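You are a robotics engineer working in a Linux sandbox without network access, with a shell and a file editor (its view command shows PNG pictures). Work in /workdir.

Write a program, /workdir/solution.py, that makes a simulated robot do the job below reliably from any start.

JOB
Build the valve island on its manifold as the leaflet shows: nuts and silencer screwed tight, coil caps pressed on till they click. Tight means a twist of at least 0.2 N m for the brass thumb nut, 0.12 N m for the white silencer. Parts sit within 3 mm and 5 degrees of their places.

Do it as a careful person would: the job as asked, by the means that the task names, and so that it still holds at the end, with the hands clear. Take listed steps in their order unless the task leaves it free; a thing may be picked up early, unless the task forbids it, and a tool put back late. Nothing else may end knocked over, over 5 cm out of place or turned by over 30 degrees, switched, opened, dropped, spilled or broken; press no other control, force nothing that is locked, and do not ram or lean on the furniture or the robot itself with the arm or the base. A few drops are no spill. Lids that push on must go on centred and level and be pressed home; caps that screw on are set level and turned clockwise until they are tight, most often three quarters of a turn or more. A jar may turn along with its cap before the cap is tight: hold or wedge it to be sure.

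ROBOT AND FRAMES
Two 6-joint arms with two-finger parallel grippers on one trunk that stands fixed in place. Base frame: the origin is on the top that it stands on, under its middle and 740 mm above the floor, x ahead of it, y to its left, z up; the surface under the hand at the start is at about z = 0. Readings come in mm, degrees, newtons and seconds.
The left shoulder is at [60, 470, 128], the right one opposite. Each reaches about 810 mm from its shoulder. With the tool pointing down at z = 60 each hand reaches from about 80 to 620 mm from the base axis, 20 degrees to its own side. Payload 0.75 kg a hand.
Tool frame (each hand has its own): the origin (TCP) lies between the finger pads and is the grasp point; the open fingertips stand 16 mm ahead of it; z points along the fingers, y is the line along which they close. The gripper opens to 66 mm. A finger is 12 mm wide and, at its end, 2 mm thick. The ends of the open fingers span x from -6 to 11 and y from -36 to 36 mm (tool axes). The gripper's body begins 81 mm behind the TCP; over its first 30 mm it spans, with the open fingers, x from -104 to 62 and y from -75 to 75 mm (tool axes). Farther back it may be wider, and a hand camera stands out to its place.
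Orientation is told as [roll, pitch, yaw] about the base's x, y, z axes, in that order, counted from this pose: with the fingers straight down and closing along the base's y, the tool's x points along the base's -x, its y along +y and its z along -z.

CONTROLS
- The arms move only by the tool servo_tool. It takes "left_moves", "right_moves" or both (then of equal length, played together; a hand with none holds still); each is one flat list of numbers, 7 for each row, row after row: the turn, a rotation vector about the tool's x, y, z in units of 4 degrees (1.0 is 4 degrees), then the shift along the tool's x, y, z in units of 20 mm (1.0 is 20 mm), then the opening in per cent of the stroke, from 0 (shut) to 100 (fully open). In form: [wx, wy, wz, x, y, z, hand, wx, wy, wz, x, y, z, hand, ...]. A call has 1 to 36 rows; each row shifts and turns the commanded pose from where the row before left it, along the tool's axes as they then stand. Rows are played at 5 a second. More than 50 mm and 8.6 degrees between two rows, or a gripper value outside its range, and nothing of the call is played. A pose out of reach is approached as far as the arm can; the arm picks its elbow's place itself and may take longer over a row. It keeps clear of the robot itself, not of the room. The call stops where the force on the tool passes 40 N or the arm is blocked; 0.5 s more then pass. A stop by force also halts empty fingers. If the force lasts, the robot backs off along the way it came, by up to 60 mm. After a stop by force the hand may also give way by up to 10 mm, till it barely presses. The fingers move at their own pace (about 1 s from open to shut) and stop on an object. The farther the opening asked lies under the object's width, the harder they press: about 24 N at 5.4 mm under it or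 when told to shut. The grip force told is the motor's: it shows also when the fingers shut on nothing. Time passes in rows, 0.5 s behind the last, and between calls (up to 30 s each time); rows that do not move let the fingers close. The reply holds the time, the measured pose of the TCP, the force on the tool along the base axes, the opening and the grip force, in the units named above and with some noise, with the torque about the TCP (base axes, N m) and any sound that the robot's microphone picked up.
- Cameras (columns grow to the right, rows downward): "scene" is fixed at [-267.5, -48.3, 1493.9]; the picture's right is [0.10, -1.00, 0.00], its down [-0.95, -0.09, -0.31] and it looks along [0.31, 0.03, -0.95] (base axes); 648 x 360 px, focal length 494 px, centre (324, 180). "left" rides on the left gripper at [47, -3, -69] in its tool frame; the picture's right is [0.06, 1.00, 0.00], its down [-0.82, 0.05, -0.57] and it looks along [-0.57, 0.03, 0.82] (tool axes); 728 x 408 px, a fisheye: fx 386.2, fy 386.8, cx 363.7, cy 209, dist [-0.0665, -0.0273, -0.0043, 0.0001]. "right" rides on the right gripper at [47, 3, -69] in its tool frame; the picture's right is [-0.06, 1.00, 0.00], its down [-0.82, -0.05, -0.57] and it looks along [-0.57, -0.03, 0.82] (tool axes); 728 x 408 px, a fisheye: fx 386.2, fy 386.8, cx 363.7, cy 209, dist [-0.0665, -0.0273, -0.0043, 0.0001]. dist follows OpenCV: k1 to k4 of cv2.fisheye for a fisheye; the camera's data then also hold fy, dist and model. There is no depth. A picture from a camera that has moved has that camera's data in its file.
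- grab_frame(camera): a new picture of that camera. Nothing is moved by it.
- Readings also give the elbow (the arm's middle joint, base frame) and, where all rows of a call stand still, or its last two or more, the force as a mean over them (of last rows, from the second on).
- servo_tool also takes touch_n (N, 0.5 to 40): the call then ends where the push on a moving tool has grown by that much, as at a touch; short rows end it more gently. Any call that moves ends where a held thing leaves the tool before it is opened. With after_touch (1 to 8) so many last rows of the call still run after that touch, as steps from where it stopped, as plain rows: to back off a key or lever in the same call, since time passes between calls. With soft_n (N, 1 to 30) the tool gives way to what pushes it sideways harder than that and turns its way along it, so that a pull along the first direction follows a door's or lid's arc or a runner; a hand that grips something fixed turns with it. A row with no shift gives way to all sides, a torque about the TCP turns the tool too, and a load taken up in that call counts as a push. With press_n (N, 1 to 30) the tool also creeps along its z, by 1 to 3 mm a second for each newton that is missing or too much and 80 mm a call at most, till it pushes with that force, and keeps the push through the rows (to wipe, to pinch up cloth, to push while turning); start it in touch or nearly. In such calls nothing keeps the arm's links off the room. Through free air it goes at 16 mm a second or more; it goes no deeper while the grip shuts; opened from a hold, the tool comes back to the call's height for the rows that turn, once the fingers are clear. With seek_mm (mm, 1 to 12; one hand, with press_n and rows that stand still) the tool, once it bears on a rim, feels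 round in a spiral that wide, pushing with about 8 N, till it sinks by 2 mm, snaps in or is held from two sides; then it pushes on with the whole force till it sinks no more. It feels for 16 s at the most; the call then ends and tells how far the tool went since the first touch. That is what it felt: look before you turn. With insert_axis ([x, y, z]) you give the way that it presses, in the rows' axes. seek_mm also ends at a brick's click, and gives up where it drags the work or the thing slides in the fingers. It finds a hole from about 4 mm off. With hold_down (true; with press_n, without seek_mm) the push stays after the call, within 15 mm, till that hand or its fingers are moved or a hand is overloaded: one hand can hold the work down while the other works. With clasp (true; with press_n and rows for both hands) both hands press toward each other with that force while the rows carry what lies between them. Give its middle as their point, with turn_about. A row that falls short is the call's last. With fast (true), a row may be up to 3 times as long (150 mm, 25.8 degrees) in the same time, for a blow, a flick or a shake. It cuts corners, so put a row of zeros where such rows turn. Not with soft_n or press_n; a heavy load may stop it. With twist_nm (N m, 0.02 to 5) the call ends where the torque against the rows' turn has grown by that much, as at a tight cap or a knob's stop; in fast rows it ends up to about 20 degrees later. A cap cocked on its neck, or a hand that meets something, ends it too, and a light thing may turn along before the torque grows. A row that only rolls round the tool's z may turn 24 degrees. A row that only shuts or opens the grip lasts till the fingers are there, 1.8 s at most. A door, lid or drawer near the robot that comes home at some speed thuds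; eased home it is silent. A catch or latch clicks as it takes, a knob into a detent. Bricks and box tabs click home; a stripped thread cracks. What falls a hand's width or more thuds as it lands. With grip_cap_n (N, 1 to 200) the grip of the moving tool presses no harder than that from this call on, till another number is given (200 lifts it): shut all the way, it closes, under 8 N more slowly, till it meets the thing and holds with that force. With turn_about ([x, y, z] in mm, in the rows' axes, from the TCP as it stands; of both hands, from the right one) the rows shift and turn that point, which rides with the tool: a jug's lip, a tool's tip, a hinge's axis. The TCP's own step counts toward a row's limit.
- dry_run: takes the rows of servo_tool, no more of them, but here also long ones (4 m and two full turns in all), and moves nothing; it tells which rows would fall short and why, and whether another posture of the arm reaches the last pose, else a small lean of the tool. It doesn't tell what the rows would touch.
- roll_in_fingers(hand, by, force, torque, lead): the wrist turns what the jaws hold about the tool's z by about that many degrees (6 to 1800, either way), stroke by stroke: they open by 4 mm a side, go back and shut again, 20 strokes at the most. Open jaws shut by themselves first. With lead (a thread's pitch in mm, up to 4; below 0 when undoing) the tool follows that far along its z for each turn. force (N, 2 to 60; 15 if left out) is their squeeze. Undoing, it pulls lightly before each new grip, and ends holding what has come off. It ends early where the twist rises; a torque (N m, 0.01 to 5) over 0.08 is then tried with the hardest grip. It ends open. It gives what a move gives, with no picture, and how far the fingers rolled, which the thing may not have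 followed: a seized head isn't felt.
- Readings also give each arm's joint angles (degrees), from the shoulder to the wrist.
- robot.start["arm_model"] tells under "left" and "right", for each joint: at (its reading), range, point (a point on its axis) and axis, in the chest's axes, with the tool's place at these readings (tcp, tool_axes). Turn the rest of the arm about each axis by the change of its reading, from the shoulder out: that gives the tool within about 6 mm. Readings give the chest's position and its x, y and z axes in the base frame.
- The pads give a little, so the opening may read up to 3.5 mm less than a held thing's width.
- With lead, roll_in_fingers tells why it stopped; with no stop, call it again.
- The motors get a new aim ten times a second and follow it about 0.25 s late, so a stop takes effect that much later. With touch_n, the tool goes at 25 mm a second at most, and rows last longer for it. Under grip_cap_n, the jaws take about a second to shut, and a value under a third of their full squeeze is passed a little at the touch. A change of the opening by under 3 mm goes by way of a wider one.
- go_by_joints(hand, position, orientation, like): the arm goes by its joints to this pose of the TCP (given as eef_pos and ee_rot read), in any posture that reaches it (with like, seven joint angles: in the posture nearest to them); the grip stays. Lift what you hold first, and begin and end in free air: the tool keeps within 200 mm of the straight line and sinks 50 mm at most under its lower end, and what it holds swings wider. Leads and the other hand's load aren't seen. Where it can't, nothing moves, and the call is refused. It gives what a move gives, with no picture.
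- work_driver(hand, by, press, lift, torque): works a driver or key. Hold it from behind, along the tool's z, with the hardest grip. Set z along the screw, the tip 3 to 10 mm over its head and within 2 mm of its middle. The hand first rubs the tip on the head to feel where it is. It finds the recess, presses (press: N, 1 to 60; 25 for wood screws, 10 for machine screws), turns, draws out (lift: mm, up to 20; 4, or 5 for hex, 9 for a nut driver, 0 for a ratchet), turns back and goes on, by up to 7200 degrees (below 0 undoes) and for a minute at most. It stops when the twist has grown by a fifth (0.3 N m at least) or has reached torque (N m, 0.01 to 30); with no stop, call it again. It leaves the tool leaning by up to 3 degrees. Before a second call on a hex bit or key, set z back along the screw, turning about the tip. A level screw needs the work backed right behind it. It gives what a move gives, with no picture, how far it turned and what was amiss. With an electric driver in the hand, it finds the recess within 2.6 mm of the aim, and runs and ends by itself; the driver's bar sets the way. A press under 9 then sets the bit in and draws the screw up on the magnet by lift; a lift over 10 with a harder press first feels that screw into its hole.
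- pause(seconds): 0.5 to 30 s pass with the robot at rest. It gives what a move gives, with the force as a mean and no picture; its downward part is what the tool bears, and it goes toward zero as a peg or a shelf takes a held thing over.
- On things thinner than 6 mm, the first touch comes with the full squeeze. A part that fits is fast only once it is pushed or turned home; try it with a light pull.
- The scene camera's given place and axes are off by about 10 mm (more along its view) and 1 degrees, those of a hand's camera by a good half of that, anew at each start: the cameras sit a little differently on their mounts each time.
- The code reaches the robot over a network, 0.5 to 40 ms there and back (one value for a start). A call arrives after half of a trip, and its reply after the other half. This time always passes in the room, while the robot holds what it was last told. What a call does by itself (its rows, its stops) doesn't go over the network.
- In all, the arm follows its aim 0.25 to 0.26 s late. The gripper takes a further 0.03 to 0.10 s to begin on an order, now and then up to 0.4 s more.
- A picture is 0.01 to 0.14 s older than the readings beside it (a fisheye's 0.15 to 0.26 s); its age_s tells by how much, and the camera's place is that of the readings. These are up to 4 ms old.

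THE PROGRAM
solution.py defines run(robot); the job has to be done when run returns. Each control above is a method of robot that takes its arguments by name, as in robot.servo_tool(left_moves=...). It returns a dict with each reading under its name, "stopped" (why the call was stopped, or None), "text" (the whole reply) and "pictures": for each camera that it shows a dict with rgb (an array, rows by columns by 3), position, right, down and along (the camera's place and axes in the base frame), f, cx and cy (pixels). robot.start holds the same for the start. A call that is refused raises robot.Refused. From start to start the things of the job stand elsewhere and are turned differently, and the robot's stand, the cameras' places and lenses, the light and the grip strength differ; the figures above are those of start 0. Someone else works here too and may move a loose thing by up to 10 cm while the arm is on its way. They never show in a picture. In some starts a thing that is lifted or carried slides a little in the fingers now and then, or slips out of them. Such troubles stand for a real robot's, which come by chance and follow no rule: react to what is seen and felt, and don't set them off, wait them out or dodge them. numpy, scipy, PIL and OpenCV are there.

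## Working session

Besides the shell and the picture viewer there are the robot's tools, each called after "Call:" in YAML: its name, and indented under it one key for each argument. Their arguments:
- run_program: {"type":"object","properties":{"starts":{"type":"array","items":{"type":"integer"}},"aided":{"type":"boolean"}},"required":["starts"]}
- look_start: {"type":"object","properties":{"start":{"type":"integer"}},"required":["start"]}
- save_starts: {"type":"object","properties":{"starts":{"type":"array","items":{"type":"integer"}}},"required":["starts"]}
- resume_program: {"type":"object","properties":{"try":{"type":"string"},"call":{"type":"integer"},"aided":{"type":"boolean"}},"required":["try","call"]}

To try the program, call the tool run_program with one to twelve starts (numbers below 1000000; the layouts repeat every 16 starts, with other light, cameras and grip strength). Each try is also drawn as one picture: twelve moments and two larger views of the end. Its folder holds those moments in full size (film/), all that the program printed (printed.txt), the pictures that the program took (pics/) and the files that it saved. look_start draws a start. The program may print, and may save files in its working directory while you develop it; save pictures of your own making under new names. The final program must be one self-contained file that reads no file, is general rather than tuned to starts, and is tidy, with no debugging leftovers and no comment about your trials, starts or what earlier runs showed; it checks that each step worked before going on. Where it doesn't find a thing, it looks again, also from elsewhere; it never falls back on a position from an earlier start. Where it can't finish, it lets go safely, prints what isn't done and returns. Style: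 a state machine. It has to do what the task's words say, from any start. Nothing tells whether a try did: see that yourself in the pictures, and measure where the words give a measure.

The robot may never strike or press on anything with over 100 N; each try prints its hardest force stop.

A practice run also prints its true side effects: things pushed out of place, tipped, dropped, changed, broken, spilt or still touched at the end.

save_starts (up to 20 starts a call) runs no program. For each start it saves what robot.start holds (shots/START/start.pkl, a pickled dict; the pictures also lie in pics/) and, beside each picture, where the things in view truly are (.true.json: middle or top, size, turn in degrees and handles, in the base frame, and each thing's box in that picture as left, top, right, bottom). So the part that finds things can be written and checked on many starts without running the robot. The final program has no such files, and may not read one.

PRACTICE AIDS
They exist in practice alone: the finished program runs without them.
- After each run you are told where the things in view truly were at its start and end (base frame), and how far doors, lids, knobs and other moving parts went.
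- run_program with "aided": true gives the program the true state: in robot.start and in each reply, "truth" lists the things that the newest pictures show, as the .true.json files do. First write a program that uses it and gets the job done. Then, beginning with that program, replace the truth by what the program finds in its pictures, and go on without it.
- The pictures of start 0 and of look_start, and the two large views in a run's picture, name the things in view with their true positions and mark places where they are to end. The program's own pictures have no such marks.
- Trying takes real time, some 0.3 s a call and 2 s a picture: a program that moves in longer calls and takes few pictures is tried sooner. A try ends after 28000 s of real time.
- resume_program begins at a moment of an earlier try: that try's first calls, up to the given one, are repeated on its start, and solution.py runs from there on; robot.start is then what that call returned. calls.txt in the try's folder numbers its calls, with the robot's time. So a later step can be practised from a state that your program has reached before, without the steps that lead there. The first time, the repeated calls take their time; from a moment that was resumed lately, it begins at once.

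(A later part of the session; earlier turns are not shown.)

```bash
cd /workdir; cat src/d_arm.py; cat src/e_plan.py
```

```text
from c_vision import *


# ----------------------------------------------------------------------------------------------------- arms

class Trouble(Exception):
    """A step that did not work."""


class Seated(Trouble):
    """The twist has risen while a part was turned."""


class FellShort(Trouble):
    """The robot has kept the arm from a pose."""


class Arm:
    """One arm, moved by world poses. Its joints come to rest short of their aims, which is allowed for here."""

    STROKE = 66.0
    FRICTION = np.array([0.1, 0.8, 0.35, 0.12, 0.15, 0.15]) * DEG
    SAG = np.array([0, 1.05, 0.55, 0, -0.1, 0]) * DEG

    def __init__(self, robot, side):
        self.robot, self.side, self.sounds = robot, side, ""
        mount = inverse(tool_reading(robot.start, side)) @ camera_reading(robot.start["pictures"][side])
        self.calibration = Calibration(side, mount)
        self.read(robot.start)
        self.opening, self.sag = self.STROKE, self.SAG
        self.aim, self.goal, self.ways, self.aim_known = self.q, self.q, np.zeros(6), False

    def read(self, reply):
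        self.reply, self.width = reply, reply[self.side + "_width"]
        self.q = joints_for(self.side, tool_reading(reply, self.side))
        self.sounds += str(reply.get("heard") or "")
        return reply

    @property
    def pose(self):
        return self.calibration.tool(self.q)

    @property
    def meant(self):
        """Where the tool was last sent."""
        return self.calibration.tool(self.goal)

    @property
    def twist(self):
        """The torque that the tool feels against a clockwise turn."""
        return -tool_reading(self.reply, self.side)[:3, 2] @ self.reply[self.side + "_ft_torque"]

    @property
    def push(self):
        """The force with which the tool presses down."""
        return self.reply[self.side + "_force"][2]

    @property
    def bears(self):
        """Whether the tool presses down harder than the joints' friction explains."""
        return self.push > 10

    @property
    def shoulder(self):
        return apply(self.calibration.base, SHOULDERS[self.side])

    def reaches(self, pose):
        q = self.calibration.joints(pose)
        return bool(((q > JOINT_RANGE[0]) & (q < JOINT_RANGE[1])).all())

    def radius(self, places):
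        return np.linalg.norm((places - self.shoulder)[..., :2], axis=-1)

    def wrist(self, pose):
        """The way from the shoulder to the wrist with the tool at this pose."""
        return apply(pose, (0, 0, -HAND)) - self.shoulder

    def headroom(self, pose):
        """How far the tool can be lifted from this pose before the arm is stretched."""
        wrist = self.wrist(pose)
        return np.sqrt(max(601 ** 2 - wrist[:2] @ wrist[:2], 0)) - wrist[2]

    def admits(self, pose, margin):
        """Asks the robot whether the tool may come down on this pose, moved by the margin toward its nearest post."""
        ways = [(post - pose[:3, 3]) * (1, 1, 0) for post in (self.shoulder, self.calibration.base[:3, 3])]
        way = min(ways, key=np.linalg.norm)
        pose = shift(*margin * way / np.linalg.norm(way)) @ pose
        aims = [self.calibration.joints(shift(z=height) @ pose) - self.sag for height in (120, 80, 50, 25, 0)]
        moves = [self.step(*pair) for pair in itertools.pairwise([*np.linspace(self.aim, aims[0], 9), *aims[1:]])]
        text = self.robot.dry_run(**self.rows(moves, self.opening))["text"]
        last_row_falls_short = f" {len(moves)} (" in text
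        return not last_row_falls_short or "other arm" in text  # The other arm is parked before this one moves.

    def look(self):
        self.data = self.robot.grab_frame(camera=self.side)["pictures"][self.side]
        return self.calibration.picture(self.data, self.width)

    def step(self, before, after):
        return to_vector(inverse(forward(self.side, before)) @ forward(self.side, after))

    def rows(self, moves, opening):
        rows = [[*np.round(move / spread(4, 20), 8), 100 * opening / self.STROKE] for move in moves]
        return {self.side + "_moves": np.ravel(rows).tolist()}

    def servo(self, moves, **options):
        return self.read(self.robot.servo_tool(**self.rows(moves, self.opening), **options))

    def play(self, aims, **options):
        """Sends these joint aims as rows of the tool."""
        moves = []
        for aim in aims:
            sizes = np.linalg.norm(self.step(self.aim, aim).reshape(2, 3), axis=1) / (8 * DEG, 45)
            rolls_only = np.array_equal(aim[:5], self.aim[:5])
            count = 1 + int(abs(aim[5] - self.aim[5]) / (23 * DEG) if rolls_only else sizes.max())
            moves += [self.step(*pair) for pair in itertools.pairwise(np.linspace(self.aim, aim, count + 1))]
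            self.aim = aim
        for first in range(0, len(moves), 36):
            reply = self.servo(moves[first:first + 36], **options)
            if reply["stopped"]:
                self.name_aim()
                raise Seated() if "torque grew" in reply["stopped"] else Trouble(reply["stopped"])
            if "out of reach" in reply["text"]:
                self.name_aim()
                raise FellShort(f"the {self.side} arm fell short")

    def state_aim(self):
        """Sends the aim as a whole pose, since many rows add up to an error; tells whether the robot took it."""
        pose = forward(self.side, self.aim) @ DOWN
        try:
            self.read(self.robot.go_by_joints(
                hand=self.side, position=pose[:3, 3].tolist(), like=self.reply[self.side + "_joint angles"],
                orientation=Rotation.from_matrix(pose[:3, :3]).as_euler("xyz", degrees=True).tolist()))
        except self.robot.Refused:
            return False
        return True

    def name_aim(self):
        """Sets the aim anew to where the tool rests; a stop or a search leaves it unknown."""
        self.aim, self.goal, self.ways = self.q - self.sag, self.q, np.zeros(6)
        self.aim_known = self.state_aim()
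        if not self.aim_known:
            self.aim = self.q

    def follow(self, poses, learn=0.0):
        """Goes through these poses, a row each. A move that ends in free air can learn how the joints sag."""
        self.follow_joints([self.calibration.joints(pose) for pose in poses], learn)

    def follow_joints(self, path, learn):
        start, aims = self.goal, [self.aim]
        for q in path:
            moving = np.abs(q - self.goal) > 0.04 * DEG
            self.ways = np.where(moving, np.sign(q - self.goal), self.ways)
            self.goal = np.where(moving, q, self.goal)
            aims.append(np.where(moving, q - self.sag + self.ways * self.FRICTION, aims[-1]))
        self.play(aims[1:] + aims[-1:])
        if learn and np.abs(self.q - self.goal).max() > 4 * DEG:
            self.name_aim()
            raise Trouble(f"the {self.side} arm is not where it was sent")
        lesson = learn * (self.aim_known and not self.bears) * (self.q - self.goal) * (self.goal != start)
        self.sag = np.clip(self.sag + lesson, self.SAG - 1.5 * DEG, self.SAG + 1.5 * DEG)

    def glide(self, goal, step=5.0):
        """Goes straight to a pose nearby, by step a row."""
        self.follow(straight_way(self.meant, goal, step))

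    def lift(self, height, step=6.0):
        self.glide(shift(z=np.clip(self.headroom(self.meant), 0, height)) @ self.meant, step)

    def land(self, goal, tolerance, tries=4):
        """Comes down on the goal till it is that near sideways; every joint arrives the same way each time."""
        swing, drop = np.array([0.45, 0, 0, -1.0, 0, 1.0]) * DEG, np.clip(self.headroom(goal), 6, 13)
        for _ in range(tries):
            path = [self.calibration.joints(shift(z=share * drop) @ goal) - aside * swing
                    for share, aside in ((1, 1), (1, 1), (0.77, 0.6), (0.54, 0.25), (0.35, 0), (0.15, 0), (0, 0))]
            rows = 1 + int(np.linalg.norm(self.meant[:3, 3] - goal[:3, 3] - drop * UP) / 12)
            self.follow_joints([*np.linspace(self.goal, path[0], rows + 1)[1:-1], *path], learn=0.6)
            if apart(self.pose, goal) < tolerance or self.bears:
                return

    def sink(self, goal):
        """Goes down to the goal, and on by what is still missing, unless the tool comes to bear on something."""
        aim = goal
        for _ in range(4):
            if self.push > 7 or self.pose[2, 3] - goal[2, 3] < 1.0:
                return
            self.glide(aim, 4)
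            aim = shift(z=-min(self.pose[2, 3] - goal[2, 3], 4)) @ aim

    def relaxed(self):
        """Returns the aim that takes the load off what the tool touches, and makes it the goal."""
        self.goal, self.ways = self.q, np.zeros(6)
        return self.q - self.sag

    def grip(self, opening, rows=3, aim=None, **options):
        self.opening = float(np.clip(opening, 0, self.STROKE))
        self.play([self.aim if aim is None else aim] * rows, **options)

    def roll_to(self, angle, step=22 * DEG, **options):
        """Turns the last joint alone, by step a row, and rests there."""
        angles = np.linspace(self.aim[5], angle, 2 + int(abs(angle - self.aim[5]) / step))
        self.goal = np.r_[self.goal[:5], angle]
        self.play([np.r_[self.aim[:5], each] for each in (*angles[1:], angle, angle)], **options)

    def seek(self):
        """Presses down lightly and feels round for a hole; tells whether the tool sank."""
        down, height = -tool_reading(self.reply, self.side)[2, :3], self.pose[2, 3]
        self.servo(np.zeros((4, 6)), press_n=12, seek_mm=4, insert_axis=down.tolist())
        self.name_aim()
        return self.pose[2, 3] < height - 2
from d_arm import *


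# ------------------------------------------------------------------------------------------------- planning

SUPPLE_REACH = 586.0  # With the wrist farther from the shoulder, the arm is too stiff and sticky to fit a part.


@dataclass(eq=False)
class Part:
    kind: Kind
    pose: np.ndarray
    mounted: bool = False
    fast: bool = False  # Whether it has clicked home or is tight.
    confirmed: bool = False  # Whether it has just been seen from several sides.
    dropped: bool = False  # Whether it may have fallen over.
    tried: list = field(default_factory=list)  # The tool's poses with which it was not taken.


def best_views(pictures, kind, pose, things):
    """Up to three of the pictures, which show a part at this pose largest."""
    shown = [len(picture.edge_rows(kind.shape, pose, things, 3)) / np.linalg.norm(picture.eye - pose[:3, 3])
             for picture in pictures]
    return [pictures[i] for i in np.argsort(shown)[::-1][:3] if shown[i] > 0.4 * max(shown)]


def find_parts(pictures, kind, count, things, least, shunned=(), near=None):
    """Up to so many parts of this kind with at least that support, besides the known things and the shunned poses."""
    tried, found = list(shunned), []
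    seeds = spot_bar(pictures, things) if kind is BAR else [
        seed for height in {0, kind.raised} for seed in spot(pictures, kind, height, things, near)]
    for _, seed in sorted(seeds, key=lambda seed: -seed[0]):
        if len(found) >= count + 8 or sum(each.support > 0.65 for each in found) >= count:
            break
        if (any(apart(seed, pose) < max(12, 0.15 * kind.length) for pose in tried)
                or kind is not BAR and clearance(apply(seed, [3 * UP]), things) < 6):
            continue
        tried.append(seed)
        views = best_views(pictures, kind, seed, things)
        if views:
            found.append(identify(views, kind, seed, things))
    parts = []
    for each in sorted(found, key=lambda each: -each.support):
        if each.support > least and all(apart(each.pose, part.pose) > 0.8 * kind.width for part in parts):
            parts.append(Part(kind, each.pose))
    return parts[:count]


def can_lie(kind, pose, things):
    """Whether a part at this pose is neither in the place of a known one nor deep in anything."""
    same = [thing for thing in things if thing[0] is kind.shape]
    return clearance(apply(pose, [kind.middle * UP]), same) > 0 and clearance(apply(pose, kind.points), things) > -5.5


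def find_fallen(pictures, kind, things, last=None):
    """A list with the part that may have been dropped, however it lies; it is looked for near its last pose, if any."""
    seeds, found = [] if last is None else [last], []
    for _, seed in sorted(spot_fallen(pictures, kind, things, last), key=lambda seed: -seed[0]):
        if all(np.linalg.norm((seed - other)[:3, 3]) > 15 for other in seeds):
            seeds.append(seed)
    trials = [(seed, False) for seed in seeds[:14]] + [(seed, True) for seed in seeds[:5] if kind is not BAR]
    for seed, slanted in trials:
        others = around(seed, things, 60 + kind.length / 2)
        views = best_views(pictures, kind, seed, others)
        if views and not any(each.evidence > (100 if each.support > 0.72 else 300) for each in found):
            fits = [] if slanted else [identify(views, kind, seed, others)]
            fits += [] if kind is BAR else [examine_fallen(views, kind, seed, others, slanted)]
            found += [each for each in fits if can_lie(kind, each.pose, others)]
    found = [each for each in found if each.support > 0.56 and each.evidence > 35]
    return [Part(kind, likeliest(found, kind, things).pose, dropped=True)] if found else []


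class BareTable:
    """The places of the table that some picture has shown bare."""

    def __init__(self):
        xs, ys = (np.arange(low, high, 3) for low, high in TABLE.T)
        self.points = grid(xs, ys, [0]).reshape(len(xs), len(ys), 3)
        self.bare = np.zeros((len(xs), len(ys)), bool)

    def add(self, picture):
        colours, seen = picture.colours(self.points)
        rough = cv2.morphologyEx(colours.mean(2), cv2.MORPH_GRADIENT, np.ones((3, 3)))
        near = np.linalg.norm(self.points - picture.eye, axis=2) < 520
        even = seen & near & (rough < 0.07) & (np.ptp(colours, axis=2) < 0.07) & (np.abs(colours.mean(2) - 0.95) < 0.3)
        self.bare |= cv2.erode(even.astype(np.uint8), np.ones((5, 5))) > 0

    def at(self, points):
        cells = np.clip(np.round((points[:, :2] - TABLE[0]) / 3).astype(int), 0, np.array(self.bare.shape) - 1)
        return self.bare[tuple(cells.T)]


def around(pose, things, radius=170.0):
    """The things that a hand at this pose might touch."""
    return [(shape, own) for shape, own in things if apart(pose, own) < radius + np.linalg.norm(shape.bounds)]


def alike(kind, pose):
    """The poses in which the part would stand just as in this one."""
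    count = kind.ends or 12
    return [pose @ turn(2, 2 * np.pi * k / count) for k in range(count)]


def lean_and_yaw(tool):
    """Splits the tool's turn into a yaw of the upright tool and the rotation vector that then leans it."""
    lean = turn_onto(-UP, tool[:3, 2])
    return lean, heading(from_vector([*-lean, 0, 0, 0]) @ tool @ DOWN)


def crossing(arm, goal, via, step):
    """The tool's poses on a level way to over the goal, straight but for a bend over via, with the wrist in range."""
    (lean, yaw), (last_lean, last_yaw) = lean_and_yaw(arm.meant), lean_and_yaw(goal)
    change = arm.calibration.joints(goal) - arm.goal
    swing = last_yaw - yaw + 2 * np.pi * np.round((change[0] - change[5] - last_yaw + yaw) / (2 * np.pi))
    corners = np.array([arm.meant[:2, 3], *([] if via is None else [via]), goal[:2, 3]])
    along = np.r_[0, np.cumsum(np.linalg.norm(np.diff(corners, axis=0), axis=1) + 1e-6)]
    count = 2 + int(max(along[-1] / step, abs(swing) / (7 * DEG), np.linalg.norm(last_lean - lean) / (4 * DEG)))
    height, poses = min(arm.meant[2, 3], goal[2, 3]), []
    for share in np.linspace(0, 1, count):
        x, y = (np.interp(share * along[-1], along, values) for values in corners.T)
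        leaned = from_vector([*lean + share * (last_lean - lean), x, y, height])
        poses.append(leaned @ turn(2, yaw + share * swing) @ DOWN)
    return poses


def clear_lift(arm, pose, points, things, floor, margin):
    """How far the pose must be lifted for these points of the tool to clear the things, and the room then left."""
    points, things, most = apply(pose, points), around(pose, things), min(arm.headroom(pose), 330 - pose[2, 3])
    lift = max(0, floor - points[:, 2].min())
    while True:
        lift = min(lift, most)
        room = min(clearance(points + lift * UP, things, margin), points[:, 2].min() + lift - 5)
        if room >= margin or lift == most:
            return lift, room
        lift += max(6, margin - room)


def route(arm, goal, points, things, floor, step, margin=15.0):
    """The poses of a way to the goal that keeps these points of the tool over the floor and clear of the things."""
    best, least = None, np.inf
    for via in (None, *itertools.product((-220, -120, 0), (-340, -200, 0, 200, 340))):
        poses, lifts = crossing(arm, goal, via, step), []
        cost = step * len(poses) + 60 * (via is not None)
        for pose in poses:
            if cost < least:
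                lift, room = clear_lift(arm, pose, points, things, floor, margin)
                cost += step * lift / 100 + 8 * (margin - room) if room > 2 else np.inf
                lifts.append(lift)
        if cost < least:
            for end, pose in ((0, arm.meant), (-1, goal)):
                lifts[end] = max(lifts[end], pose[2, 3] - poses[end][2, 3])
            slopes = 16 * np.abs(np.subtract.outer(range(len(poses)), range(len(poses))))
            lifts = np.minimum((lifts - slopes).max(1), [arm.headroom(pose) for pose in poses])
            poses = [shift(z=lift) @ pose for lift, pose in zip(lifts, poses)]
            if all(map(arm.reaches, poses[1:-1])):
                best, least = poses, cost
    if best is None:
        raise Trouble(f"the {arm.side} arm has no free way")
    return best


def standing(pose):
    """The pose without a tilt that is too small to matter."""
    return level(pose) if upright(pose) else pose


def clears_table(tool, width):
    """Whether the fingertips at most touch the table, and the rest of the hand stays well over it."""
    points = apply(tool, hand_points(width))
    return points[:, 2].min() > -3 and points[np.linalg.norm(points - tool[:3, 3], axis=1) > 60, 2].min() > 10


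@dataclass(eq=False)
class Grasp:
    """A way to take a part; grip and reach are the tool's poses in the part's frame."""
    arm: Arm
    part: Part
    grip: np.ndarray  # Once the fingers have straightened the part.
    reach: np.ndarray  # As they come down.
    span: int  # The part's size between them.
    depth: float  # How far they go down beside it.
    score: float
    fitting: bool = False  # Whether the part can be fitted when held so.

    @property
    def width(self):
        square = min(1.0, self.grip[:3, 1] @ self.reach[:3, 1])
        return round(self.span / square + 16 * np.sqrt(1 - square ** 2))

    @property
    def drags(self):
        """Whether the part is taken too far from its middle to be lifted."""
        return self.part.kind is BAR and abs(self.grip[0, 3]) > 25

    @property
    def tool(self):
        """The tool's pose for taking the part, lifted where an open finger would do more than touch the table."""
        tool, table = standing(self.part.pose) @ self.reach, np.clip(self.part.pose[2, 3], -1.5, 0) - 1
        return shift(z=max(0, table - apply(tool, hand_points(self.width + 10))[:, 2].min())) @ tool

    def room(self, things):
        """The room round the open hand as it takes the part, and the opening that leaves the most."""
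        tool, openings = shift(z=3) @ self.tool, [min(self.width + gap, Arm.STROKE) for gap in (16, 10, 6)]
        return max((min((each - self.width) / 2, clearance(apply(tool, hand_points(each)), things)), each)
                   for each in openings)

    def landing(self):
        """How to lay the part down: upright (0) if the hand can, else half-way there (1), else as it lies (2)."""
        kind = self.part.kind
        for rank, posture in enumerate(kind.postures[:2]):
            for pose in alike(kind, posture) + ([] if kind.falls else alike(kind, kind.lying(DOWN))):
                if abs((pose @ self.grip)[2, 1]) < 0.1 and clears_table(pose @ self.grip, self.span + 8):
                    return rank, pose
        return 2, kind.lying(self.tool @ inverse(self.grip))


def upright_grasps(arm, part, pitches, awkward):
    """Square grasps by the middle; the awkward ones are skewed or off the middle, for parts that are hard to get at."""
    kind, places, skews, hold = part.kind, part.kind.places, (0,), part.kind.hold
    yaws = range(0, 360, 30 if not kind.ends else 90 if awkward and kind is COIL else 180)
    if awkward and kind is BAR:
        places = (-115, -100, -70, -40, 40, 70, 100, 115)
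    elif awkward:
        places = [0, *(sign * place for sign in (-1, 1) for place in (0.28 * kind.length, kind.length / 2 - 7))]
        hold = max(hold, kind.top - 10, 1)
        skews = (0, -20, 20, -38, 38) if kind.ends else (0,)
    for yaw, pitch, place, skew in itertools.product(yaws, sorted({*pitches, *kind.leans}), places, skews):
        along = shift(x=place) @ turn(2, yaw * DEG) if kind.length > 50 else turn(2, yaw * DEG) @ shift(x=place)
        span, height = (PLUG_SPAN, PIN_TOP) if kind is COIL and yaw % 180 else (kind.width, hold)
        grip = shift(z=height + 4 * abs(np.sin(pitch * DEG))) @ along @ turn(1, pitch * DEG) @ DOWN @ shift(*-TIPS)
        cost = abs(pitch) / (8 if pitch in kind.leans else 4) + min(abs(place), 20) / 8 + abs(skew) / 8
        yield Grasp(arm, part, grip, about(apply(grip, TIPS), turn(2, skew * DEG)) @ grip, span, kind.top - height,
                    -cost, pitch in kind.leans and not awkward)


def fallen_grasps(arm, part):
    """Grasps on the handles of a part that lies anyhow, with the fingers closing level."""
    kind = part.kind
    for (x, z, axis, span), pose in itertools.product(kind.handles, alike(kind, part.pose)):
        middle, across = apply(pose, (x, 0, z)), pose[:3, axis]
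        if abs(across[2]) > (0.65 if kind.ends or axis == 2 else 0.27):
            continue
        for sign, pitch in itertools.product((1, -1), steps(60, 7.5)):
            yaw = np.arctan2(-sign * across[0], sign * across[1])
            tool = tool_pose(middle, yaw, pitch * DEG) @ shift(*4 * UP - TIPS)
            straight = about(middle, from_vector([*turn_onto(sign * across, tool[:3, 1]), 0, 0, 0])) @ part.pose
            grip = inverse(straight) @ tool
            if kind.shape.distance(apply(grip, hand_points(span + 4))).min() > 0.5:
                cost = abs(pitch) / 20 + np.hypot(x, z - kind.top / 2) / 20 + 4 * abs(across[2])
                fitting = kind is SILENCER and grip[2, 2] < -0.55
                yield Grasp(arm, part, grip, inverse(part.pose) @ tool, span, 20, -cost, fitting)


def grasps(arms, part, things, pitches=(0, -15, 15, -30, 30, -45, 45, -60, 60), awkward=False):
    """The ways to take the part where it is, best first."""
    found, things = [], around(part.pose, things, 170 + part.kind.length / 2)
    stands = tilt(part.pose) < 25 * DEG if awkward else upright(part.pose)
    for arm in arms if stands or not awkward else ():
        for grasp in upright_grasps(arm, part, pitches, awkward) if stands else fallen_grasps(arm, part):
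            tool = grasp.tool
            in_reach = arm.headroom(tool) > 50 and arm.reaches(tool) and arm.reaches(shift(z=50) @ tool)
            if in_reach and clears_table(tool, grasp.span):
                room = grasp.room(things)[0]
                strain = (max(0, abs(arm.calibration.joints(tool)[5]) / DEG - 135) / 10
                          + max(0, np.linalg.norm(arm.wrist(tool)) - 565) / 6)
                failed = sum(max(0, tool[:3, 0] @ other[:3, 0]) ** 4 for other in part.tried)
                grasp.score += min(room, 6) - strain - 3 * failed
                found += [grasp] if room > 1 else []
    return sorted(found, key=lambda grasp: -grasp.score)


def room_to_put(arm, span, tool, things, above):
    """How much room the opened hand has at this pose; below zero if it cannot come down there from above."""
    if not (arm.reaches(tool) and arm.reaches(shift(z=above) @ tool)):
        return -1.0
    return clearance(apply(shift(z=4) @ tool, hand_points(span + 8)), things, 8)


def turning_pose(arm, kind, seat):
    """The upright pose on a round part's axis with the last joint at zero."""
    pose = tool_pose(seat[:3, 3] + (kind.hold + 16) * UP)
    return pose @ turn(2, -arm.calibration.joints(pose)[5])


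def best_seat(arm, kind, grip, seat, things):
    """Of the ways round that the part may sit, the one that suits this grip best: (room, pose)."""
    if kind.twist and not arm.reaches(shift(z=40) @ turning_pose(arm, kind, seat)):
        return -1.0, seat
    things = around(seat, things)
    options = [(room_to_put(arm, kind.width, pose @ grip, things, kind.entry + 17), pose) for pose in alike(kind, seat)
               if np.linalg.norm(arm.wrist(shift(z=kind.entry) @ pose @ grip)) < SUPPLE_REACH]
    return max(options, key=lambda option: option[0] + np.cos(heading(option[1] @ grip @ DOWN)), default=(-1.0, seat))


def fits_directly(grasp, seat, things):
    return grasp.fitting and best_seat(grasp.arm, grasp.part.kind, grasp.grip, seat, things)[0] > 1


def detour(grasp, seat, things):
    """How far from its seat this grasp leaves the part: 0 if it fits it, 1 if it moves it, more if it turns it over."""
    if fits_directly(grasp, seat, things):
        return 0
    return 1 if upright(grasp.part.pose) else 2 + grasp.landing()[0]


def drag_spots(grasp, things):
    """The poses to which the bar can be drawn along itself or swung about its far end, nearest first."""
    start, sign = standing(grasp.part.pose), np.sign(grasp.grip[0, 3])
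    least = min(clearance(apply(start, BAR.points), things), 3) - 1
    moves = itertools.product(range(0, 140, 20), steps(24, 3))
    for pull, swing in sorted(moves, key=lambda move: move[0] + 5 * abs(move[1])):
        pose = start @ shift(x=sign * pull) @ about((-sign * BAR.length / 2, 0, 0), turn(2, swing * DEG))
        if all(clearance(apply(each, BAR.points), things) > least
               and room_to_put(grasp.arm, BAR.width, each @ grasp.grip, things, 50) > 1
               for each in straight_way(start, pose, 10)):
            yield pose


def rest_spots(grasp, rest, things):
    """The poses in which the bar can be laid on its rest."""
    for pose in alike(BAR, shift(z=REST_HEIGHT) @ rest @ grasp.landing()[1]):
        if (room_to_put(grasp.arm, BAR.width, pose @ grasp.grip, things, 60) > 3
                and clearance(apply(shift(z=3) @ pose, BAR.points), things) > 2):
            yield pose


def table_spots(grasp, taker, seat, things, bare):
    """The poses on the bare table where the part can be laid within the reach of the taker, handiest first."""
    arm, kind, posture = grasp.arm, grasp.part.kind, grasp.landing()[1]
    places = grid(np.arange(-330, 120, 8), steps(500, 8), [0])
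    places = places[bare.at(places) & (arm.radius(places) > 260) & (taker.radius(places) > 260)]
    far = np.maximum(arm.radius(places), taker.radius(places))
    ways = np.linalg.norm(places - seat[:3, 3], axis=1) + np.linalg.norm(places - grasp.part.pose[:3, 3], axis=1)
    cramped = np.maximum(150 - np.linalg.norm(places - arm.calibration.base[:3, 3], axis=1), 0)
    places = places[far < 600][np.argsort((np.maximum(far, 500) + 0.1 * ways + cramped)[far < 600])]
    outline = grid(steps(kind.length / 2 + 3, 3), steps(kind.width / 2 + 9, 3), [0])
    margin = 40 if grasp.part.dropped else 15
    for place, yaw in itertools.product(places, np.arange(0, 360, 30) * DEG):
        pose = shift(*place) @ turn(2, yaw)
        if (bare.at(apply(pose, outline)).all() and clearance(apply(pose @ posture, kind.points), things, 50) > margin
                and room_to_put(arm, grasp.span, pose @ posture @ grasp.grip, things, 60) > 5):
            yield pose @ posture
```

```bash
cd /workdir; cat devtail.py; cat build.py; cat measure.py; sed -n 540,610p runs/030_start170/calls.txt | cut -c1-260
```

```text
# ================= DEV =================
import pickle as _pk, os as _os, json as _js, time as _tm, sys as _sys, traceback as _tb
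np.set_printoptions(precision=2, suppress=True, linewidth=200)
class Rec:
    def __init__(s, robot, n=0):
        s.r, s.n, s.start, s.Refused = robot, n, robot.start, robot.Refused
        s.f = open('log.pks', 'wb'); s.t = open('trace.txt', 'w', buffering=1); s.t0 = _tm.time(); s.dump('start', {}, robot.start)
    def dump(s, name, kw, r):
        r = dict(r); r['pictures'] = {k: {a: b for a, b in v.items() if a != 'rgb'} for k, v in (r.get('pictures') or {}).items()}
        _pk.dump((s.n, name, kw, r, ARMS()), s.f); s.f.flush()
    def __getattr__(s, name):
        if name.startswith('__'): raise AttributeError(name)
        def call(**kw):
            t = _tm.time()
            try: r = getattr(s.r, name)(**kw)
            except s.Refused as e:
                s.n += 1; s.dump(name, kw, {'refused': str(e)}); LOG('REFUSED', name, e); raise
            s.n += 1; s.dump(name, kw, r)
            h = kw.get('hand') or kw.get('camera') or ('left' if 'left_moves' in kw else 'right')
            o = {k: (len(v) // 7 if k.endswith('moves') else v) for k, v in kw.items() if k not in ('hand', 'camera', 'position', 'orientation', 'like', 'insert_axis')}
            a = ARM.get(h); x = ''
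            if h + '_eef_pos' in r and a:
                T = a.calibration.tool(joints_for(h, tool_reading(r, h))); x = f"{T[:3, 3].round(1)} e{(T - a.meant)[:3, 3].round(1)} w{r[h + '_width']} g{r[h + '_grasp_force']} F{r[h + '_force']} T{-tool_reading(r, h)[:3, 2] @ r[h + '_ft_torque']:.2f} t{r['t']}"
            extra = [l for l in r['text'].split('\n') if l and not l.startswith(('t:', 'left_', 'right_', 'chest', 'truth', 'left joints', 'right joints'))] if name != 'grab_frame' else ''
            s.t.write(f"  #{s.n} {name[:5]} {h[0]} {' '.join(f'{k[-7:]}={v}' for k, v in o.items())} {x} {extra or ''} [{_tm.time() - t:.1f}]\n")
            return r
        return call
ARM, REC = {}, []
def ARMS(): return {h: dict(aim=a.aim.copy(), goal=a.goal.copy(), ways=a.ways.copy(), sag=a.sag.copy(), opening=a.opening) for h, a in ARM.items() if hasattr(a, 'aim_known')}
def LOG(*a):
    if REC: REC[0].t.write(' '.join(map(str, a)) + '\n')
def dv(T):
    v = to_vector(T); v[:3] /= DEG; return v
def xyh(T): return np.r_[T[:3, 3], heading(T) / DEG]
_init = Arm.__init__
def _ai(s, robot, side): _init(s, robot, side); ARM[side] = s
Arm.__init__ = _ai
class _P(_pk.Pickler):
    def persistent_id(s, o):
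        if isinstance(o, Rec): return 'robot'
        if isinstance(o, (Shape, Kind)):
            for k, v in globals().items():
                if v is o: return k
                if isinstance(v, Kind) and v.shape is o: return k + '.shape'
        if isinstance(o, np.ndarray) and o.shape[:2] == (408, 728): return 'None'
        if isinstance(o, type) and globals().get(o.__name__) is o and o.__module__ == __name__: return o.__name__
class _U(_pk.Unpickler):
    def persistent_load(s, k): return REC[0] if k == 'robot' else eval(k)
def draw(p, things=(), s=1.5, others=(), gamma=.75, text=None):
    im = cv2.resize((255 * (p.rgb / 255.) ** gamma).astype(np.uint8), None, fx=s, fy=s, interpolation=cv2.INTER_CUBIC)
    for sh, T, oth in things:
        _, uv, n, t = p.edges(sh, T, oth)
        if not len(uv): continue
        d, w = p.nearest_edges(uv, n, t, 2)
        for u, g in zip(uv, (abs(d) < 1) & (w > 0)): cv2.circle(im, tuple(np.round(((u + .5) * s - .5) * 16).astype(int).tolist()), 10, (0, 255, 0) if g else (255, 0, 0), -1, cv2.LINE_AA, 4)
    if text: cv2.putText(im, text, (5, 18), 0, .55, (255, 255, 0), 1, cv2.LINE_AA)
    return im
def nameof(sh): return next((k.name for k in KINDS if k.shape is sh), 'manifold' if sh is MANIFOLD else 'group' if isinstance(sh, Group) else 'shape')
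_fit = fit; FITS = {}; QUIET = [0]
def fit(views, pose, doubt, others=(), *a, **k):
    f = _fit(views, pose, doubt, others, *a, **k); p, sh = views[0]
    if not QUIET[0] and REC:
        LOG(f"    fit {nameof(sh)} s{f.support:.2f} n{f.points} at {xyh(f.pose)} tilt {tilt(f.pose) / DEG:.1f} d {dv(inverse(pose) @ f.pose)}")
        if FITS.get('p') is not p: FITS.update(p=p, l={}, n=REC[0].n)
        key = nameof(sh), round(f.pose[0, 3] / 15), round(f.pose[1, 3] / 15)
        if key not in FITS['l'] or FITS['l'][key][0] < f.support: FITS['l'][key] = f.support, (sh, f.pose, others)
        FITS['dirty'] = True
    return f
def flush():
    if FITS.get('dirty'):
        _os.makedirs('dbg', exist_ok=True); FITS['dirty'] = False
        cv2.imwrite(f"dbg/{FITS['n']:04d}.jpg", draw(FITS['p'], [v[1] for v in FITS['l'].values()], text=f"#{FITS['n']} " + ' '.join(f'{k[0]} {v[0]:.2f}' for k, v in FITS['l'].items()))[..., ::-1])
_look = Arm.look
def _lk(s): flush(); return _look(s)
Arm.look = _lk
_fp = find_parts
def find_parts(*a, **k):
    QUIET[0] += 1; t = _tm.process_time()
    try: r = _fp(*a, **k)
    finally: QUIET[0] -= 1
    LOG('  found', a[1].name, *[xyh(p.pose).round() for p in r], f'{_tm.process_time() - t:.1f}s'); return r
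_settle = Arm.land
def _st(s, goal, *a, **k):
    r = _settle(s, goal, *a, **k); LOG('    landed', goal[:3, 3], dv(inverse(goal) @ s.pose), 'sag', s.sag / DEG); return r
Arm.land = _st
def wrap(job_class):
    def make(name, f):
        def state(job):
            flush(); _os.makedirs('st', exist_ok=True); r = REC[0]
            with open(f'st/{r.n:04d}.pkl', 'wb') as h: _P(h).dump((job, name))
            k = job.steps[0] if job.steps else None
            LOG(f"== {name} @{r.n} real {_tm.time() - r.t0:.0f} cpu {_tm.process_time():.0f}", k[0].name + str(k[1][:2, 3]) if k else '', 'part', xyh(job.part.pose) if job.part else '')
            if OPT.get('stop') and eval(OPT['stop']): raise SystemExit
            try: return f(job)
            except Exception as e: LOG('!! ', name, repr(e)); raise
        state.__name__ = name; return state
    for name in STATES:
        if hasattr(job_class, name): setattr(job_class, name, make(name, getattr(job_class, name)))
STATES = 'calibrate survey choose approach pick drag put_down mount screw tighten press check search reverse recover finish'.split()
wrap(Job)
_run = run
def run(robot):
    rec = Rec(robot, OPT.get('call', 0)); REC[:] = [rec]
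    try:
        if OPT.get('state'):
            job, name = _U(open(OPT['state'], 'rb')).load()
            for a in job.arms:
                ARM[a.side] = a
            if OPT.get('pre'): exec(OPT['pre'], globals(), dict(job=job))
            job.run(getattr(job, OPT.get('at', name)))
        else:
            job = Job(rec); K = int(_os.getcwd().split('start')[-1])
            if OPT.get('only'): job.steps = [job.steps[i] for i in eval(OPT['only']).get(K, range(20))]
            job.run(job.calibrate)
    except SystemExit: pass
    except Exception: LOG(_tb.format_exc()); print(_tb.format_exc()[-600:])
    flush(); print('real', round(_tm.time() - rec.t0), 'cpu', round(_tm.process_time()), 'calls', rec.n)
"""python3 build.py final | python3 build.py [key=value ...]  (keys: stop, run+call [resume], at, pre, extra)"""
import glob,re,sys
def source():
    out=''
    for f in sorted(glob.glob('/workdir/src/?_*.py')):
        s=open(f).read(); out+=re.sub(r'^from [a-z]_\w+ import \*\n','',s)
    return out
if __name__=='__main__':
    out=source()
    if sys.argv[1:]!=['final']:
        o=dict(a.split('=',1) for a in sys.argv[1:])
        if 'call' in o: o['call']=int(o['call']); o['state']=f"/workdir/runs/{o['run']}/st/{o['call']:04d}.pkl"; open(o['state'])
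        out+=f"\n\nOPT = {o!r}\n"+open('/workdir/devtail.py').read()
        if 'extra' in o: out+='\n'+open(o['extra']).read()
    open('/workdir/solution.py','w').write(out); compile(out,'s','exec'); print(out.count('\n'),'lines')
"""measures nuts and silencer against the island in the saved pictures of a try"""
import sys,glob,os,json,pickle,importlib.util,numpy as np,cv2
sp=importlib.util.spec_from_file_location('sol','/workdir/old/final_030.py'); m=importlib.util.module_from_spec(sp); sys.modules['sol']=m; sp.loader.exec_module(m)
np.set_printoptions(precision=1,suppress=True)
S=pickle.load(open(sorted(glob.glob('/workdir/shots/*/start.pkl'))[0],'rb'))
def load(f):
    d=json.load(open(f[:-3]+'json')); d['rgb']=cv2.imread(f)[...,::-1].copy(); return d
steps=m.leaflet_steps()
for run in sys.argv[1:]:
    res={9:[],10:[],11:[]}; files={}; cal={}
    for side in ('left','right'):
        fs=sorted(glob.glob(f'{run}/pics/*_{side}.png'),key=lambda f:int(os.path.basename(f).split('_')[0]))
        fs=[f for f in fs if not os.path.basename(f).startswith('000')]
        c=m.Calibration(side,m.inverse(m.tool_reading(S,side))@m.camera_reading(S['pictures'][side]))
        c.see_fingers([(load(fs[0]),23),(load(fs[1]),66)])
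        for f in fs[2:9]:
            d=load(f); p=c.picture(d,66); v=[(p,m.MANIFOLD)]
            if not c.sightings: r=m.find_manifold(p)
            else:
                o=m.steps(20,2); r=m.fit(v,m.scan(v,[m.turn(2,y*m.DEG) for y in m.steps(4,2)],m.grid(o,o,[0]),2,every=3)[0][1],m.spread(3,15),reaches=(12,10,8,6,4,3,2,2))
            if r.support>.68: c.see_manifold(d,p,r)
        files[side],cal[side]=fs,c
    num=lambda f:int(os.path.basename(f).split('_')[0])
    late=sorted([(num(f),s,f) for s in files for f in files[s]])[-36:]
    base=[(m.MANIFOLD,np.eye(4))]+[(k.shape,T) for k,T in steps[:9]]
    rest=[(k.shape,T) for k,T in steps[9:]]
    pics=[]
    for n,s,f in late:
        p=cal[s].picture(load(f),30)
        r=m.fit([(p,m.Group(base))],np.eye(4),m.spread(.3,2),rest,reaches=(6,5,4,3,2,2))
        if r.support>.45 and r.points>120: p.pose=m.inverse(r.pose)@p.pose; pics.append(p)
    out=[]
    for i,name in ((9,'nutL'),(10,'nutR'),(11,'sil')):
        k,T=steps[i]; oth=base+[t for j,t in enumerate(rest) if j!=i-9]
        sh=[len(p.edge_rows(k.shape,T,oth))/np.linalg.norm(p.eye-T[:3,3]) for p in pics]
        v=[(pics[j],k.shape) for j in np.argsort(sh)[::-1][:6] if sh[j]>0]
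        st=m.scan(v,[T],m.grid(m.steps(1.5,.75),m.steps(1.5,.75),m.steps(8,.5)),1.5,oth)[0][1]
        r=m.fit(v,st,m.spread(2,1),oth)
        out.append(f"{name} {(r.pose-T)[:3,3]} tilt {m.tilt(r.pose)/m.DEG:.1f} s{r.support:.2f} v{len(v)}")
    print(run[-8:],' | '.join(out),flush=True)
540 908.8 s servo_tool
541 910.2 s servo_tool
542 911.3 s servo_tool
543 912.4 s servo_tool
544 913.6 s servo_tool
545 914.7 s servo_tool
546 915.8 s servo_tool
547 917.0 s servo_tool
548 918.1 s servo_tool
549 919.2 s servo_tool
550 920.6 s servo_tool
551 922.1 s servo_tool
552 922.1 s grab_frame
553 922.8 s dry_run
554 924.0 s servo_tool
555 929.8 s servo_tool
556 929.8 s grab_frame
557 930.6 s go_by_joints
558 931.9 s servo_tool
559 933.3 s servo_tool
560 935.4 s servo_tool
561 937.1 s servo_tool
562 938.1 s servo_tool
563 939.0 s servo_tool
564 939.9 s servo_tool
565 941.3 s servo_tool
566 943.0 s servo_tool
567 949.7 s servo_tool
568 949.7 s grab_frame
569 952.0 s servo_tool
570 954.4 s servo_tool
571 956.7 s servo_tool
572 959.1 s servo_tool
573 960.2 s servo_tool
574 960.2 s grab_frame
575 970.9 s servo_tool
576 971.6 s go_by_joints
577 972.4 s servo_tool
578 973.7 s servo_tool
579 974.9 s servo_tool
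580 977.8 s servo_tool
581 980.1 s servo_tool
582 981.6 s servo_tool
583 982.8 s servo_tool
584 983.6 s go_by_joints
585 984.9 s servo_tool
586 986.5 s servo_tool
587 987.6 s servo_tool
588 989.8 s servo_tool
589 991.1 s servo_tool
590 992.2 s servo_tool
591 993.4 s servo_tool
592 994.5 s servo_tool
593 995.6 s servo_tool
594 996.8 s servo_tool
595 997.9 s servo_tool
596 999.0 s servo_tool
597 1000.1 s servo_tool
598 1001.3 s servo_tool
599 1002.4 s servo_tool
600 1004.6 s servo_tool
601 1006.1 s servo_tool
602 1006.1 s grab_frame
603 1007.2 s servo_tool
604 1009.2 s servo_tool
605 1009.2 s grab_frame
606 1010.3 s servo_tool
607 1014.2 s servo_tool
608 1014.3 s grab_frame
609 1015.1 s dry_run
610 1016.1 s servo_tool
```

```bash
cd /workdir; cat pics.py; cat show.py; ls runs/030_start170/pics | grep png | tr '\n' ' ' | cut -c1-2500
```

```text
import sys,glob,cv2,numpy as np,os
run=glob.glob(f'runs/{sys.argv[1]}*')[0]; sc=float(sys.argv[2]); ims=[]
for n in sys.argv[3:]:
    f=glob.glob(f'{run}/pics/{int(n):03d}_*.png')[0]; im=cv2.imread(f); im=(255*(im/255.)**.75).astype(np.uint8)
    im=cv2.resize(im,None,fx=sc,fy=sc,interpolation=cv2.INTER_AREA); cv2.putText(im,n,(5,im.shape[0]-8),0,.7,(0,0,255),2); ims.append(im)
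k=max(1,int(1500//(728*sc)))
while len(ims)%k: ims.append(ims[0]*0)
cv2.imwrite('v/a.png',np.vstack([np.hstack(ims[i:i+k]) for i in range(0,len(ims),k)]))
import sys,glob,cv2,numpy as np
run=glob.glob(f'/workdir/runs/{sys.argv[1]}*')[0]; ims=[]
sc=float(sys.argv[2]); 
for n in sys.argv[3:]:
    f=glob.glob(f'{run}/dbg/{int(n):04d}.jpg') if n[0]!='p' else glob.glob(f'{run}/pics/{int(n[1:]):03d}_*.png')
    im=cv2.imread(f[0]); im=cv2.resize(im,(int(728*sc),int(408*sc)),interpolation=cv2.INTER_AREA); ims.append(im)
k=max(1,int(1500//(728*sc)))
while len(ims)%k: ims.append(ims[0]*0)
cv2.imwrite('/workdir/v/a.png',np.vstack([np.hstack(ims[i:i+k]) for i in range(0,len(ims),k)]))
000_left.png 000_right.png 000_scene.png 017_left.png 019_left.png 023_left.png 026_left.png 030_left.png 034_left.png 037_left.png 041_left.png 045_left.png 052_right.png 055_right.png 058_right.png 062_right.png 065_right.png 069_right.png 073_right.png 077_right.png 083_left.png 087_left.png 091_left.png 094_left.png 098_left.png 102_left.png 108_right.png 111_right.png 115_right.png 118_right.png 122_right.png 125_right.png 129_right.png 132_right.png 136_right.png 139_right.png 143_right.png 146_right.png 152_left.png 155_left.png 158_left.png 162_left.png 165_left.png 168_left.png 173_left.png 183_left.png 191_left.png 195_left.png 205_left.png 215_left.png 219_left.png 230_left.png 238_left.png 242_left.png 253_left.png 264_right.png 270_left.png 273_left.png 276_left.png 279_left.png 286_right.png 296_right.png 303_right.png 309_left.png 320_left.png 327_left.png 332_left.png 344_left.png 352_left.png 356_left.png 366_left.png 374_left.png 384_left.png 394_left.png 398_left.png 408_left.png 418_right.png 430_right.png 440_right.png 447_left.png 450_left.png 453_left.png 464_left.png 476_left.png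 482_right.png 492_right.png 606_right.png 610_right.png 622_right.png 629_right.png 657_right.png 660_right.png 664_right.png 668_right.png 677_right.png 715_right.png 719_right.png 723_right.png 734_right.png 746_right.png 752_right.png 763_right.png 776_right.png 780_right.png 791_right.png 804_right.png 808_right.png 817_right.png 830_right.png 834_right.png 843_right.png 852_right.png 856_right.png 865_right.png 873_right.png 877_right.png 886_right.png 893_right.png 898_right.png 908_right.png 915_right.png 
```

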